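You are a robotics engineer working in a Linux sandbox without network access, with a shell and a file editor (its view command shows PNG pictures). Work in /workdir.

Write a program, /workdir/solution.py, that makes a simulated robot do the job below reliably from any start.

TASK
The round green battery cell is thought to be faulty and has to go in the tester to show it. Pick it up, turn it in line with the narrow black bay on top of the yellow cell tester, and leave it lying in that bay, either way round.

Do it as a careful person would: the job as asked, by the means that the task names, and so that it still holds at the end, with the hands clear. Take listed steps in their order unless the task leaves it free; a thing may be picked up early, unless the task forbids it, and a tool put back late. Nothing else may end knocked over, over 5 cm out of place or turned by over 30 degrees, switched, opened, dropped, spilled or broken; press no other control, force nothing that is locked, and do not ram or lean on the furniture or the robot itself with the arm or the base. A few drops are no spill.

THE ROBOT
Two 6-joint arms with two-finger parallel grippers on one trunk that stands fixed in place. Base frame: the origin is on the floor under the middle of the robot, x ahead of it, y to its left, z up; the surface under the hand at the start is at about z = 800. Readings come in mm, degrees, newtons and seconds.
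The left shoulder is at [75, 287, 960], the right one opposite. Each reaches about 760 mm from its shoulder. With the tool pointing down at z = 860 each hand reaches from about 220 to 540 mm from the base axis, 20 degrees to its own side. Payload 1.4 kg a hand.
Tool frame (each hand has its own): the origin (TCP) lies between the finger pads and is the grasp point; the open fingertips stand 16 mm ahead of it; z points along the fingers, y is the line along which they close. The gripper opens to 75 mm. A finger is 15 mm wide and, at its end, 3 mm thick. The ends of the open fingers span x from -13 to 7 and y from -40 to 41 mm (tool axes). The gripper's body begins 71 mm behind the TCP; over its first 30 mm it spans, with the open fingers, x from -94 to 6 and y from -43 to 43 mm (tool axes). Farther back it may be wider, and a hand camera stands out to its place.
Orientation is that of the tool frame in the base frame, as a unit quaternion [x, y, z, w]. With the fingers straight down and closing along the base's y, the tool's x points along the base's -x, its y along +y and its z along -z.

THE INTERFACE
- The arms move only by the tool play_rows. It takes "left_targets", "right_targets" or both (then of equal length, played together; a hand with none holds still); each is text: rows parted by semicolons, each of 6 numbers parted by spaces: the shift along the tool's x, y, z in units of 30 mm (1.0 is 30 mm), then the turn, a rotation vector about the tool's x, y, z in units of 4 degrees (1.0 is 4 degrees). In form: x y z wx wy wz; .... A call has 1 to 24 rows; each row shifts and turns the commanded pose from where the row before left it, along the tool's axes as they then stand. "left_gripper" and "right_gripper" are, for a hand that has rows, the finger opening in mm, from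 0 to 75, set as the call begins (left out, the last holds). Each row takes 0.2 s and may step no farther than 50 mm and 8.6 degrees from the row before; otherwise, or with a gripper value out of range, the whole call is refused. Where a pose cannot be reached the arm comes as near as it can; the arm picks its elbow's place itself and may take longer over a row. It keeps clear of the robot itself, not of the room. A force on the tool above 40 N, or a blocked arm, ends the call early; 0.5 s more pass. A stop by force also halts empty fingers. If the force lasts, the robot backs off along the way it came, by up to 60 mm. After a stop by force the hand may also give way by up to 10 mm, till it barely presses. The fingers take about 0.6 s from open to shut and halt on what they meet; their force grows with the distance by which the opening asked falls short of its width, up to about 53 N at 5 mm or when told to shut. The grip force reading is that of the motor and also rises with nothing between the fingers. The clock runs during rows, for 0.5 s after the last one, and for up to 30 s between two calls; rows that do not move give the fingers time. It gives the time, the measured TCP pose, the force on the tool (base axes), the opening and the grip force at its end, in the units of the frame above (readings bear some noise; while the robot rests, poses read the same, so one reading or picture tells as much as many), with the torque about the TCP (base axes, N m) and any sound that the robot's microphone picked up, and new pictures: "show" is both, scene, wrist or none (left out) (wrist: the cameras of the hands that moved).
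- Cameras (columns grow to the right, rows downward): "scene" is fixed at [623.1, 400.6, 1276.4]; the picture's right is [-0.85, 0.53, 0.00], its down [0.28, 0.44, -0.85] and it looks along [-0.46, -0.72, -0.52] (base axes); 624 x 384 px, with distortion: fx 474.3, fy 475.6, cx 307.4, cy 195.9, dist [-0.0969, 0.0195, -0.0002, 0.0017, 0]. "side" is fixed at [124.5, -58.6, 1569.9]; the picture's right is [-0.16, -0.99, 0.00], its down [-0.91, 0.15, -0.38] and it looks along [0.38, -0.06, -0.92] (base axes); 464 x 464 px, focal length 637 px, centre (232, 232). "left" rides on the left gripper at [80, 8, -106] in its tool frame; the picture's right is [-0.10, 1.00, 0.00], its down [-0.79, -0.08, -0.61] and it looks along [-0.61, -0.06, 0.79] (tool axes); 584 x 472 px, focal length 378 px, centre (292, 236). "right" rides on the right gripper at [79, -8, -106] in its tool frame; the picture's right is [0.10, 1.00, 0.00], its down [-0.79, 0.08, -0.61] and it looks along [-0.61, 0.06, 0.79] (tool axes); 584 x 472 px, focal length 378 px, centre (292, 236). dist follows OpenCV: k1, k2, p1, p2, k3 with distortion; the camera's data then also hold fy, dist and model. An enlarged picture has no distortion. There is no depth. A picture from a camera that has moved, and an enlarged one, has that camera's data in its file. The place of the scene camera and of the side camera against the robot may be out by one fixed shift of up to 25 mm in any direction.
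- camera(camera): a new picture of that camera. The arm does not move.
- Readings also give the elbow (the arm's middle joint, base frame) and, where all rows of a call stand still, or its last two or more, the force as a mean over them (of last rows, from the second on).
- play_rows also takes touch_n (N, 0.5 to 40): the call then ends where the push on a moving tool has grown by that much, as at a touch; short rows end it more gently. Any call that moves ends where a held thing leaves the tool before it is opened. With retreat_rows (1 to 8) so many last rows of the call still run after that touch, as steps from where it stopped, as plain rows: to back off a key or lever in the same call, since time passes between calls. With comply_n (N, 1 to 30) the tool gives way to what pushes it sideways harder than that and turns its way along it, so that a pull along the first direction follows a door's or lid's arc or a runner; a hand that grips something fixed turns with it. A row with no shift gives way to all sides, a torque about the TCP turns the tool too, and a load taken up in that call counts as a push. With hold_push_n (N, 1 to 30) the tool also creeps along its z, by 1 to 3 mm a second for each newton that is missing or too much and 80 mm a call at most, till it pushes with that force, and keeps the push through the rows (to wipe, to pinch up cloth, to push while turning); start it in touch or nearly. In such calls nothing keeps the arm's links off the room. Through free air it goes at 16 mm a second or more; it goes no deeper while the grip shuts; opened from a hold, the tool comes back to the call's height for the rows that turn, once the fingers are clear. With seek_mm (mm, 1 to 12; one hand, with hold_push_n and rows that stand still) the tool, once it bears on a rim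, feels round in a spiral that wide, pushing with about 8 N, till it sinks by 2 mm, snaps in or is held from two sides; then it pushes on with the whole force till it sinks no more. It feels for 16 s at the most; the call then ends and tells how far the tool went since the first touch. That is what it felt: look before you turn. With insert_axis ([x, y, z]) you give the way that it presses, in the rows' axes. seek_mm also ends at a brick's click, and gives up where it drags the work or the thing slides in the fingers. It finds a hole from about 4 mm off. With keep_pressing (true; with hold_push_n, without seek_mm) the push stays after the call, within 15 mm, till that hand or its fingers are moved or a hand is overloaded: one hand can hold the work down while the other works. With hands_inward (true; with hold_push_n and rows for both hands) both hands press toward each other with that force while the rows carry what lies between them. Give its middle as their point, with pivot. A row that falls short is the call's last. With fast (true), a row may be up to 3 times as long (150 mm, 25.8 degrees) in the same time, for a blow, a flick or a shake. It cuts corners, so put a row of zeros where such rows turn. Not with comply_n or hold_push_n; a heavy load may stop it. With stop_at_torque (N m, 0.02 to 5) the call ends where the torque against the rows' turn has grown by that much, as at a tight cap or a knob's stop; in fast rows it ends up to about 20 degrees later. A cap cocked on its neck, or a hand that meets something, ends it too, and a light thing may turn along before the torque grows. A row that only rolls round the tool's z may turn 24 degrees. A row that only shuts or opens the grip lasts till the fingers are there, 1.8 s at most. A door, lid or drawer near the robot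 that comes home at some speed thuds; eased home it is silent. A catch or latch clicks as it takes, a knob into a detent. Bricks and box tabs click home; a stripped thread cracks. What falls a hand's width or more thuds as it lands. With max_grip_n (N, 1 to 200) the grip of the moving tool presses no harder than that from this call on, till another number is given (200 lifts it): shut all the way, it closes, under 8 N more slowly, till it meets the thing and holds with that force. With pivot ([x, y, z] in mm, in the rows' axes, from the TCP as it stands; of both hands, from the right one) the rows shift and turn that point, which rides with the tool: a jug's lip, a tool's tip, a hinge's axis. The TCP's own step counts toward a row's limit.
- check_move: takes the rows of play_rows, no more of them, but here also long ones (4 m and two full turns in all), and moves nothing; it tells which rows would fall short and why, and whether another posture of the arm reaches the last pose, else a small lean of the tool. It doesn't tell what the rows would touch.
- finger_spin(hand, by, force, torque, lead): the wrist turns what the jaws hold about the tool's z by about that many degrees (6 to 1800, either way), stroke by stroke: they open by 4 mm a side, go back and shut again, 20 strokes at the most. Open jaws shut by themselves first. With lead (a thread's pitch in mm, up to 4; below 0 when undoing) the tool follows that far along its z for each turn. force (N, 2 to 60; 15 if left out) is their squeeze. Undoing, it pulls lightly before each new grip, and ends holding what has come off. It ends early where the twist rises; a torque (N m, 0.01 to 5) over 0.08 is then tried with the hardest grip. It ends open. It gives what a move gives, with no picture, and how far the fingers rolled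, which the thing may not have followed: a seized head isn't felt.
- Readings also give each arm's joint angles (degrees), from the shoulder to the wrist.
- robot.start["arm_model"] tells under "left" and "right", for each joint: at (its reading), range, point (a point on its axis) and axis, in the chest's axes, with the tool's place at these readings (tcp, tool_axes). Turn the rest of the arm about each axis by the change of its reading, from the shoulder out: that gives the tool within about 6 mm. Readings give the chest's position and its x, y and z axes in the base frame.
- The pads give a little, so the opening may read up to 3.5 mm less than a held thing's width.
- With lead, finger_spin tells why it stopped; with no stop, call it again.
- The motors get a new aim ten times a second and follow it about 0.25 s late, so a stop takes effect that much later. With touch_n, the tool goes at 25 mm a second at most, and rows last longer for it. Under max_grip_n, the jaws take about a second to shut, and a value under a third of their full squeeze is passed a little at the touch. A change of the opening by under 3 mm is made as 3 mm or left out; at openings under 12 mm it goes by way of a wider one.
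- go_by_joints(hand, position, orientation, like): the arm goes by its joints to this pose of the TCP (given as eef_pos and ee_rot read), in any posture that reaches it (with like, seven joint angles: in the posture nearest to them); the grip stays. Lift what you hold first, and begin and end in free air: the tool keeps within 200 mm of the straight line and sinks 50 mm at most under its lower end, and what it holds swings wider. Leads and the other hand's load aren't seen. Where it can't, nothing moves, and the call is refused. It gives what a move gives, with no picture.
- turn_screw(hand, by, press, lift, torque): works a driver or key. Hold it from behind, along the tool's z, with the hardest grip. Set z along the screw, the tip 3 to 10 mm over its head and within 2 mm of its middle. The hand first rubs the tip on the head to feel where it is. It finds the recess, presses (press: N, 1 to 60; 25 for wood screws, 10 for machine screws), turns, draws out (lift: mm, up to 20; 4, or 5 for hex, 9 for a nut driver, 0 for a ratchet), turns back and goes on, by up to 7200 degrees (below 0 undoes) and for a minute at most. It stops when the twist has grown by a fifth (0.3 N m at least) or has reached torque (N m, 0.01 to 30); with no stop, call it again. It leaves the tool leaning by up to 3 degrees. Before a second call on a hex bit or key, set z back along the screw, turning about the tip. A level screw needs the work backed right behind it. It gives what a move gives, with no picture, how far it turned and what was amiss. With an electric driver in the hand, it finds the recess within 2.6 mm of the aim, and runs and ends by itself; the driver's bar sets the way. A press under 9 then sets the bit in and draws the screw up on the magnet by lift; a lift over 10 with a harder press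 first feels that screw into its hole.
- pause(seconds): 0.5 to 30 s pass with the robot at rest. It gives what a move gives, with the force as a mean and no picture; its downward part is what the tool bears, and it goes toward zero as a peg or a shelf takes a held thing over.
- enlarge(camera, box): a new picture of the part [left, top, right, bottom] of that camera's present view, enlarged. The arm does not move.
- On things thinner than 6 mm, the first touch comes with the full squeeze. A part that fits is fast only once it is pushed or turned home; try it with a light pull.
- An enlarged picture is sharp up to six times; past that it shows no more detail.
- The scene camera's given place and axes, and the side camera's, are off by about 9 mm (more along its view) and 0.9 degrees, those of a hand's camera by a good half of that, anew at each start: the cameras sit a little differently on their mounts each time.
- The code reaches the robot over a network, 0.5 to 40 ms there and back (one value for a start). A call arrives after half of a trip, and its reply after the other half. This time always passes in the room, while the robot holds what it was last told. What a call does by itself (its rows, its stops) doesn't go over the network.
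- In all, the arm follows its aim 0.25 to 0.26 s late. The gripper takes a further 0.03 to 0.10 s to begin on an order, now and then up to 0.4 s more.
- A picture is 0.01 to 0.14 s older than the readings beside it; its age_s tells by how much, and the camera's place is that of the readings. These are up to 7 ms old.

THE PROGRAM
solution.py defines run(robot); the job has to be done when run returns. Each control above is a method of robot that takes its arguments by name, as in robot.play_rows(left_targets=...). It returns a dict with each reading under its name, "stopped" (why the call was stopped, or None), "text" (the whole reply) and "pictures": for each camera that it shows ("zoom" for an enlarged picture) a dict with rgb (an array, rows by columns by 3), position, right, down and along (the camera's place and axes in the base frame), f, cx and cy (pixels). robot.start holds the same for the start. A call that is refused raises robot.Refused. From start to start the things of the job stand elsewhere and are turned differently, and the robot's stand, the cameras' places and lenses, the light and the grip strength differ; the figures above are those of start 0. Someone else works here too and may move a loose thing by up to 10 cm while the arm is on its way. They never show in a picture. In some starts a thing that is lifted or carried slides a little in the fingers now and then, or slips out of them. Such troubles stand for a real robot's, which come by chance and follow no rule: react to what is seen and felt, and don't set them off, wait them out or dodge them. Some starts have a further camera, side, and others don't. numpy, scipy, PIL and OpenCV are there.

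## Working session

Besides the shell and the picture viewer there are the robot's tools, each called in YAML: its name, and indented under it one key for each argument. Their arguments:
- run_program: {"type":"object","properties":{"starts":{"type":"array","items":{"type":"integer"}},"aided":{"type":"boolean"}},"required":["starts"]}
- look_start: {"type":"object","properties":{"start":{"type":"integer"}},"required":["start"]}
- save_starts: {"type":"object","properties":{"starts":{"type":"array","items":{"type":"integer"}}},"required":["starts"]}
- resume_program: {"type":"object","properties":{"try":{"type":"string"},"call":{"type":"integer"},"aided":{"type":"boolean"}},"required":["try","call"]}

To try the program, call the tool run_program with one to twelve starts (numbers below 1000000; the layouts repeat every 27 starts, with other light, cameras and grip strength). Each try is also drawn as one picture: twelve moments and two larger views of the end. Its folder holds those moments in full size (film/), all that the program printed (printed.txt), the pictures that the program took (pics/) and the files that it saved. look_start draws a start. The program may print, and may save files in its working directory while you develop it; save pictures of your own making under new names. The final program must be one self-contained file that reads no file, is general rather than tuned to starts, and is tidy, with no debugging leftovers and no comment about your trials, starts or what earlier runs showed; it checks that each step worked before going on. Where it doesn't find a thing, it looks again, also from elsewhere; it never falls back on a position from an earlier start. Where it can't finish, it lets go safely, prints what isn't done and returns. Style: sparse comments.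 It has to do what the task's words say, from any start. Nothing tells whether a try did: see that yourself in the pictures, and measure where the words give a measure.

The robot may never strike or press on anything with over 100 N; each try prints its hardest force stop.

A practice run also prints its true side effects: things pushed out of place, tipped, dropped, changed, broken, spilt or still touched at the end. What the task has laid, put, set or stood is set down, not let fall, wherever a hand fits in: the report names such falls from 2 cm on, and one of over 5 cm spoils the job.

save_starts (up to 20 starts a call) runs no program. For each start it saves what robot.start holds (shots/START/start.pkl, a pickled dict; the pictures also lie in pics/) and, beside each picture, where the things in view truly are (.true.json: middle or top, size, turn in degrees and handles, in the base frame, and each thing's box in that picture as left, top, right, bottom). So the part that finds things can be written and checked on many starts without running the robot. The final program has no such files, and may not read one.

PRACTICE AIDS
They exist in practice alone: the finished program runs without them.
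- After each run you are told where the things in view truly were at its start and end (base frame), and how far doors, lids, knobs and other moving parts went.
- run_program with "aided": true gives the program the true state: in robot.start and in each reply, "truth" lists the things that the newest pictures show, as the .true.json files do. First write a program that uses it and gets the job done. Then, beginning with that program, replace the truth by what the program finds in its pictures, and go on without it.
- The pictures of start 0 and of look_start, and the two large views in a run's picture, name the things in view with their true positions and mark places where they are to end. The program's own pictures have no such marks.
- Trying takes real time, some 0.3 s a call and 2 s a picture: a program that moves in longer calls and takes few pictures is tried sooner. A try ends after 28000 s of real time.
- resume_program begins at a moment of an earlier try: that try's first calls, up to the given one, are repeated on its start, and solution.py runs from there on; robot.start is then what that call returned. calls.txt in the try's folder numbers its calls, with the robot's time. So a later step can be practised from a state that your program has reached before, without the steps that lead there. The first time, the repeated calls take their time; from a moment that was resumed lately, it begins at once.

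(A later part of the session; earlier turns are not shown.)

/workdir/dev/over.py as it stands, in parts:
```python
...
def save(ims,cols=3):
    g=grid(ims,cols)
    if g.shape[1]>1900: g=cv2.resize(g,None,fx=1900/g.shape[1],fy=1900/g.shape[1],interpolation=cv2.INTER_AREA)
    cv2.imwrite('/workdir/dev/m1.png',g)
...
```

```bash
cd /workdir && sed -n 585,652p solution.py && sed -n 1006,1156p solution.py && python - <<'E'
from PIL import Image, ImageDraw
n=['041_zoom','051_zoom','061_zoom','071_zoom','081_zoom','092_zoom','102_zoom','112_zoom','116_zoom','126_zoom','133_left','172_zoom']
W,H=400,330
m=Image.new('RGB',(W*4,H*3))
for i,k in enumerate(n):
    im=Image.open(f'runs/033_start296/pics/{k}.png').convert('RGB'); im.thumbnail((W,H))
    ImageDraw.Draw(im).text((4,4),k,fill=(255,0,0))
    m.paste(im,(W*(i%4),H*(i//4)))
m.save('dev/m296.png')
E
```

```text
    def move(self, target, stride=30.0):
        """Go straight to a pose, leading each joint by what it trails."""
        before = self.joints
        goal, room = self.solve(target, before if norm(step_between(self.pose, target)[3:]) < 30 else None)
        if room < -3:
            raise Trouble("a pose is out of the arm's reach")
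        # The wrist joints jerk on tiny turns, so the arm joints stand in for them.
        tiny = np.where(abs(goal - before)[3:] < 0.6, (goal - before)[3:], 0)
        slope = self.forward(goal)[1]
        goal = goal + np.r_[np.linalg.solve(slope[:3, :3], slope[:3, 3:] @ tiny), -tiny]
        shift = target[:3, 3] - self.pose[:3, 3]
        count = int(max(norm(shift) / stride, abs(goal - before)[3:].sum() / 6, abs(goal - before)[0] / 5)) + 1
        joints, slack, commands = before, self.slack, []
        for part in np.arange(1, count + 1) / count:
            between = before + part * (goal - before)
            pose = frame(self.pose[:3, 3] + part * shift, self.forward(between)[0][:3, :3])
            joints, last = self.solve(pose, between)[0], joints
            slack = np.where(abs(joints - last) > 0.05, np.sign(joints - last) * SLACK, slack)
            lead = np.clip(joints + self.sag + slack, self.limits[:, 0] + 0.5, self.limits[:, 1] - 0.5)
            commands += steps_to(commands[-1] if commands else self.command, self.forward(lead)[0])
        self.play(commands + commands[-1:])
        went = self.joints - before
        lag = lead - self.joints
        self.slack = np.where(abs(went) > 0.2, slack, np.clip(lag - self.sag, -SLACK, SLACK))
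        self.sag = np.clip(lag - self.slack, -1.5, 1.5)

    def settle(self, target, tolerance=0.6, stride=30.0):
        for _ in range(7):
            self.move(target, stride)
            miss = step_between(self.pose, target)
            if norm(miss[:3]) < tolerance and norm(miss[3:]) < 1 + tolerance / 2:
                break

    def rise(self, height):
        goal = raised(self.pose, height)
        self.settle(self.reachable(goal, goal[:3, 3]), 3.5, 10)

    def press(self, target, force):
        """Go down to a pose, or till the tool stalls and bears that force; then ease off."""
        sag, idle = self.sag, np.clip(self.force[2], 0, 8)
        self.move(at_height(target, max(target[2, 3], self.pose[2, 3] - 12)), 3)
        for _ in range(25):
            height = self.pose[2, 3]
            if height < target[2, 3] + 0.5:
                break
            self.play([raised(self.command, -depth) for depth in (2, 4, 4)])
            if self.force[2] > idle + force + 4 * max(height - self.pose[2, 3] - 1, 0):
                break
        self.sag = sag
        self.move(self.pose)
        self.sag = sag

    def grip(self, opening):
        for _ in range(3):
            self.play([self.command] * 5, **{self.side + "_gripper": float(opening)})
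            if self.opening > opening - 4:
                return
        raise Trouble("the fingers do not open")

    def withdraw(self, height=130.0):
        """Lift the fingers clear and draw them back to that height; inward too where the reach ends."""
        inward = unit((self.shoulder - self.pose[:3, 3]) * (1, 1, 0))
        for stage, way in ((60.0, np.array([0, 0, 1.0])), (height, -self.pose[:3, 2])):
            rise = self.floor + stage - self.pose[2, 3]
            poses = (shifted(self.pose, way * rise / max(way[2], 0.5) + pull * inward) for pull in range(0, 151, 10))
            pose = next((pose for pose in poses if self.room(pose) > 1), None)
            if rise > 10 and pose is not None:
                self.settle(pose, 6, 20)
    def toward(self, tool):
        """A pose as seen against the tester, with the way there freed of the camera's tilt."""
        here, upright = self.arm.pose[:3, 3], level(self.tester)[:3, :3] @ self.tester[:3, :3].T
        return frame(here + upright @ (tool[:3, 3] - here), tool[:3, :3])

    def carry(self):
        """Bring the cell over the bay; follow the tester if it has been moved. Gives the view there."""
        for _ in range(3):
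            self.lift()
            bay = at_height(self.bay(), max(self.tester[2, 3], self.arm.floor + TESTER_HEIGHT) + CARRY)
            self.arm.settle(bay @ inv(self.held), 4, 20)
            view = self.arm.look()
            if self.sight_tester(view):
                return view
            tester = self.find(spot_testers, self.overview())
            if tester is None:
                break
            self.tester = tester
        raise Trouble("the tester is not where it was")

    def line_up(self):
        view = self.carry()
        for tries in range(14):
            self.sight_held(view)
            slide = step_between(grasp(np.eye(4), self.route.lean), inv(self.held))
            if abs(slide[0]) > 10 or abs(slide[4]) > 18:
                raise Trouble("the cell has slid too far in the fingers")
            x, y, z, slant = self.offset()
            aside = np.hypot(x, 0.8 * y)
            if aside < 0.7 + 0.08 * tries and slant < 1.5 + 0.2 * tries and z < ENTRY + 2:
                return
            height = ENTRY if aside < 3 and slant < 3 else HOVER if aside < 8 else CARRY
            self.arm.settle(self.toward(self.bay(height) @ inv(self.held)), 0.6, 8)
            view = self.arm.look()
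            if not self.sight_tester(view):
                view = self.carry()
        raise Trouble("the cell does not come in line with the bay")

    def insert(self):
        for force in (7, 9, 11):
            self.line_up()
            self.arm.press(self.toward(self.bay(CELL_RADIUS + 2) @ inv(self.held)), force)
            if self.sight_clamped():
                self.release(LOOSE)
                return
        raise Trouble("the cell does not go into the bay")

    def release(self, opening):
        self.cell, self.held = self.arm.pose @ self.held, None
        self.arm.grip(opening)
        self.arm.rise(22)

    def seat(self):
        """The rails stop the fingers short of the bay's floor, so their tips press the cell home."""
        arm = self.arm

        def tips_on(height):
            return self.toward(grasp(self.bay(height), self.route.lean, -CELL_RADIUS))

        arm.grip(0)
        height = max(self.offset()[2], CELL_RADIUS) + 7
        for tries in range(6):
            arm.settle(tips_on(height), 0.8, 10)
            self.expect_tester(arm.look())
            miss = (arm.pose[:3, 3] - tips_on(height)[:3, 3]) @ self.tester[:3, :3]
            if norm(miss[:2] / (3, 1)) < 1 + 0.2 * tries:
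                break
        else:
            raise Trouble("the fingertips do not get over the cell")
        arm.press(tips_on(CELL_RADIUS - 3), 10)
        arm.rise(22)

    def verify(self):
        self.arm.grip(WIDE)
        view = self.arm.look()
        self.expect_tester(view)
        fits = self.measure_cell(view, [self.bay()], SEATED, (-1, 1))[0]
        self.accept_cell(best(fits.values()))
        x, y, z, slant = self.offset()
        if abs(x) > 4 or abs(y) > 3.5 or z > CELL_RADIUS + 1.4 or slant > 4:
            raise Trouble("the cell does not lie flat in the bay")

    def set_down(self, spots):
        """Lay the cell on the first of these spots that the arm can reach, or else where it is."""
        arm = self.arm
        self.lift()
        cells = [self.lying(level(spot, twist), arm) for spot in spots for twist in (0, 180)]
        tools = [cell @ inv(self.held) for cell in cells] + [self.route._replace(end=cell).place() for cell in cells]
        for tool in tools:
            if arm.room(tool, raised(tool, 45)) > 2 and arm.is_clear(raised(tool, 45), tool):
                arm.settle(raised(tool, TESTER_HEIGHT + CARRY - CELL_RADIUS), 4, 20)
                arm.settle(raised(tool, 15), 3, 10)
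                break
        arm.press(raised(arm.pose, -70), 3)
        self.release(self.route.opening)

    def let_go(self):
        if self.held is None:
            return
        self.arm.grip(0)
        if self.holding():
            self.lift()
            self.set_down(self.free_spots(self.arm.pose))
        else:
            self.held = self.cell = None

    def attempt(self):
        """One round of the job. Gives whether the cell then lies in the bay."""
        self.let_go()
        self.survey()
        for arm in self.arms:
            arm.park()
            arm.grip(STRADDLE)
        self.plan()
        final = self.on_tester(self.route.end)
        if final:
            self.visit_tester()
        self.visit_cell(final)
        x, y, z, slant = self.offset()
        if not (self.is_clamped() or (np.hypot(x, y) < 2.5 and z < ENTRY and slant < 8)):
            self.pick()
            if not final:
                self.set_down([self.route.end])
                return False
            self.insert()
        self.seat()
        self.verify()
        return True


def run(robot):
    job = Job(robot)
    troubles = (Trouble, robot.Refused, np.linalg.LinAlgError)
    done, reason = False, "it was only brought nearer"
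    for _ in range(10):
        try:
            done = job.attempt()
        except troubles as trouble:
            reason = trouble
            job.failed += [job.route] if job.route else []
        if done:
            break
    for step in [job.let_go] + [arm.withdraw for arm in job.arms]:
        try:
            step()
        except troubles as trouble:
            print(f"The hands may not be clear: {trouble}.")
    if done:
        print("The green cell lies in the tester's bay.")
    else:
        print(f"Not done: the green cell is not seated in the tester's bay ({reason}).")
```

View /workdir/dev/m296.png

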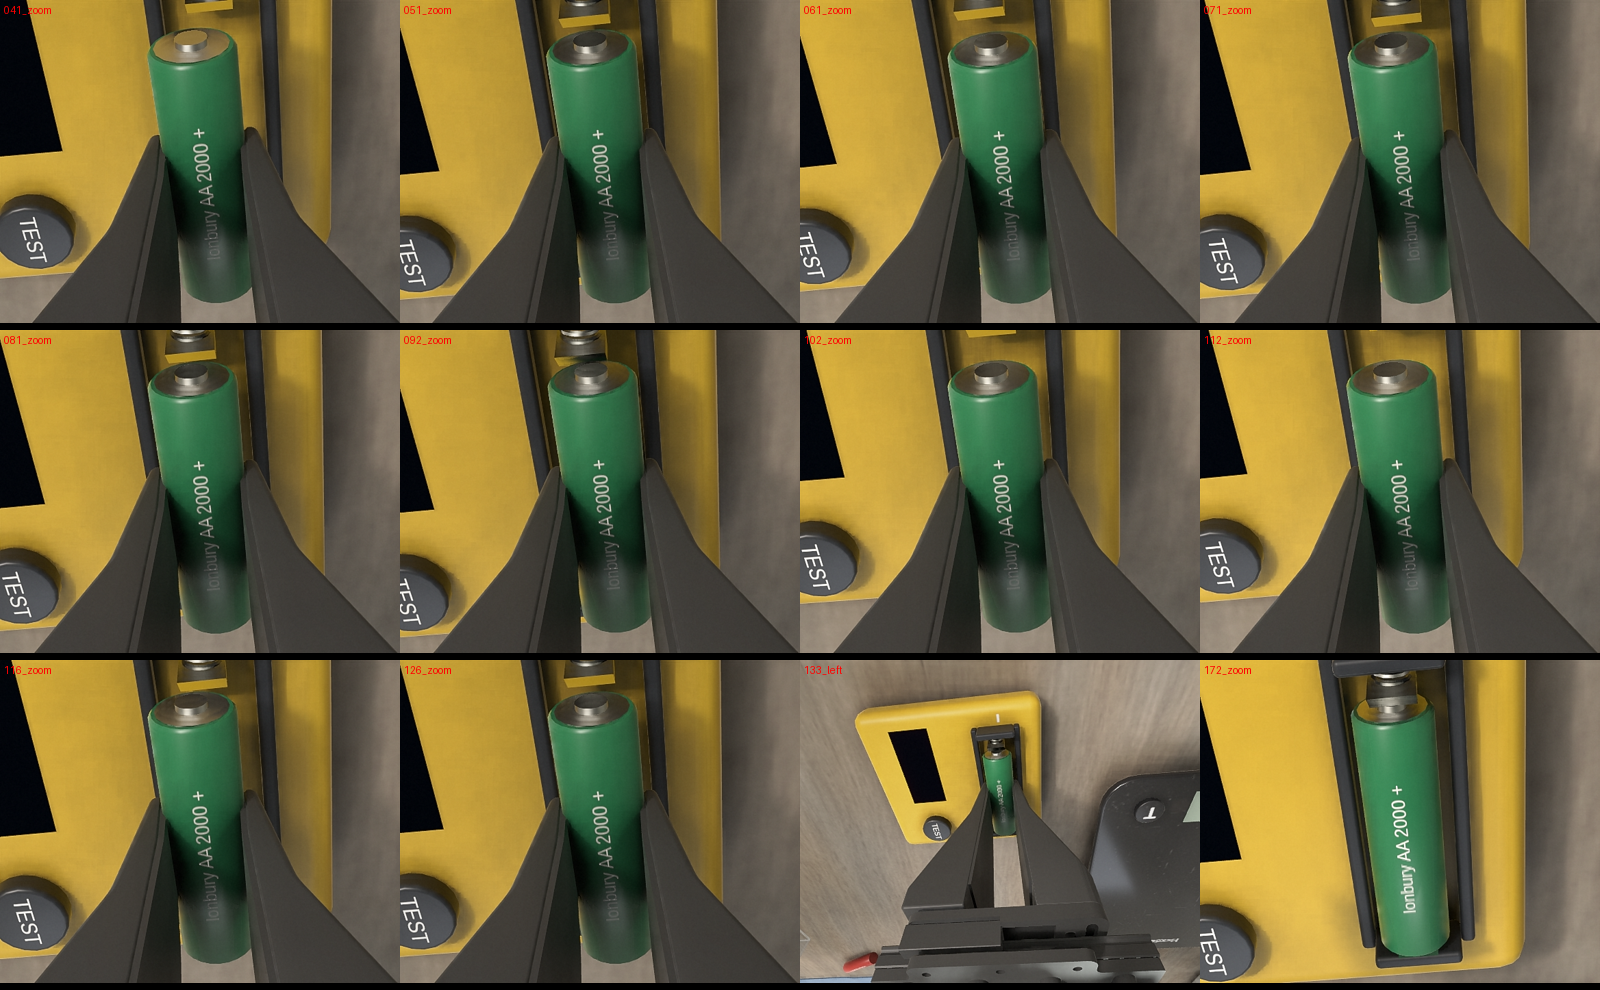

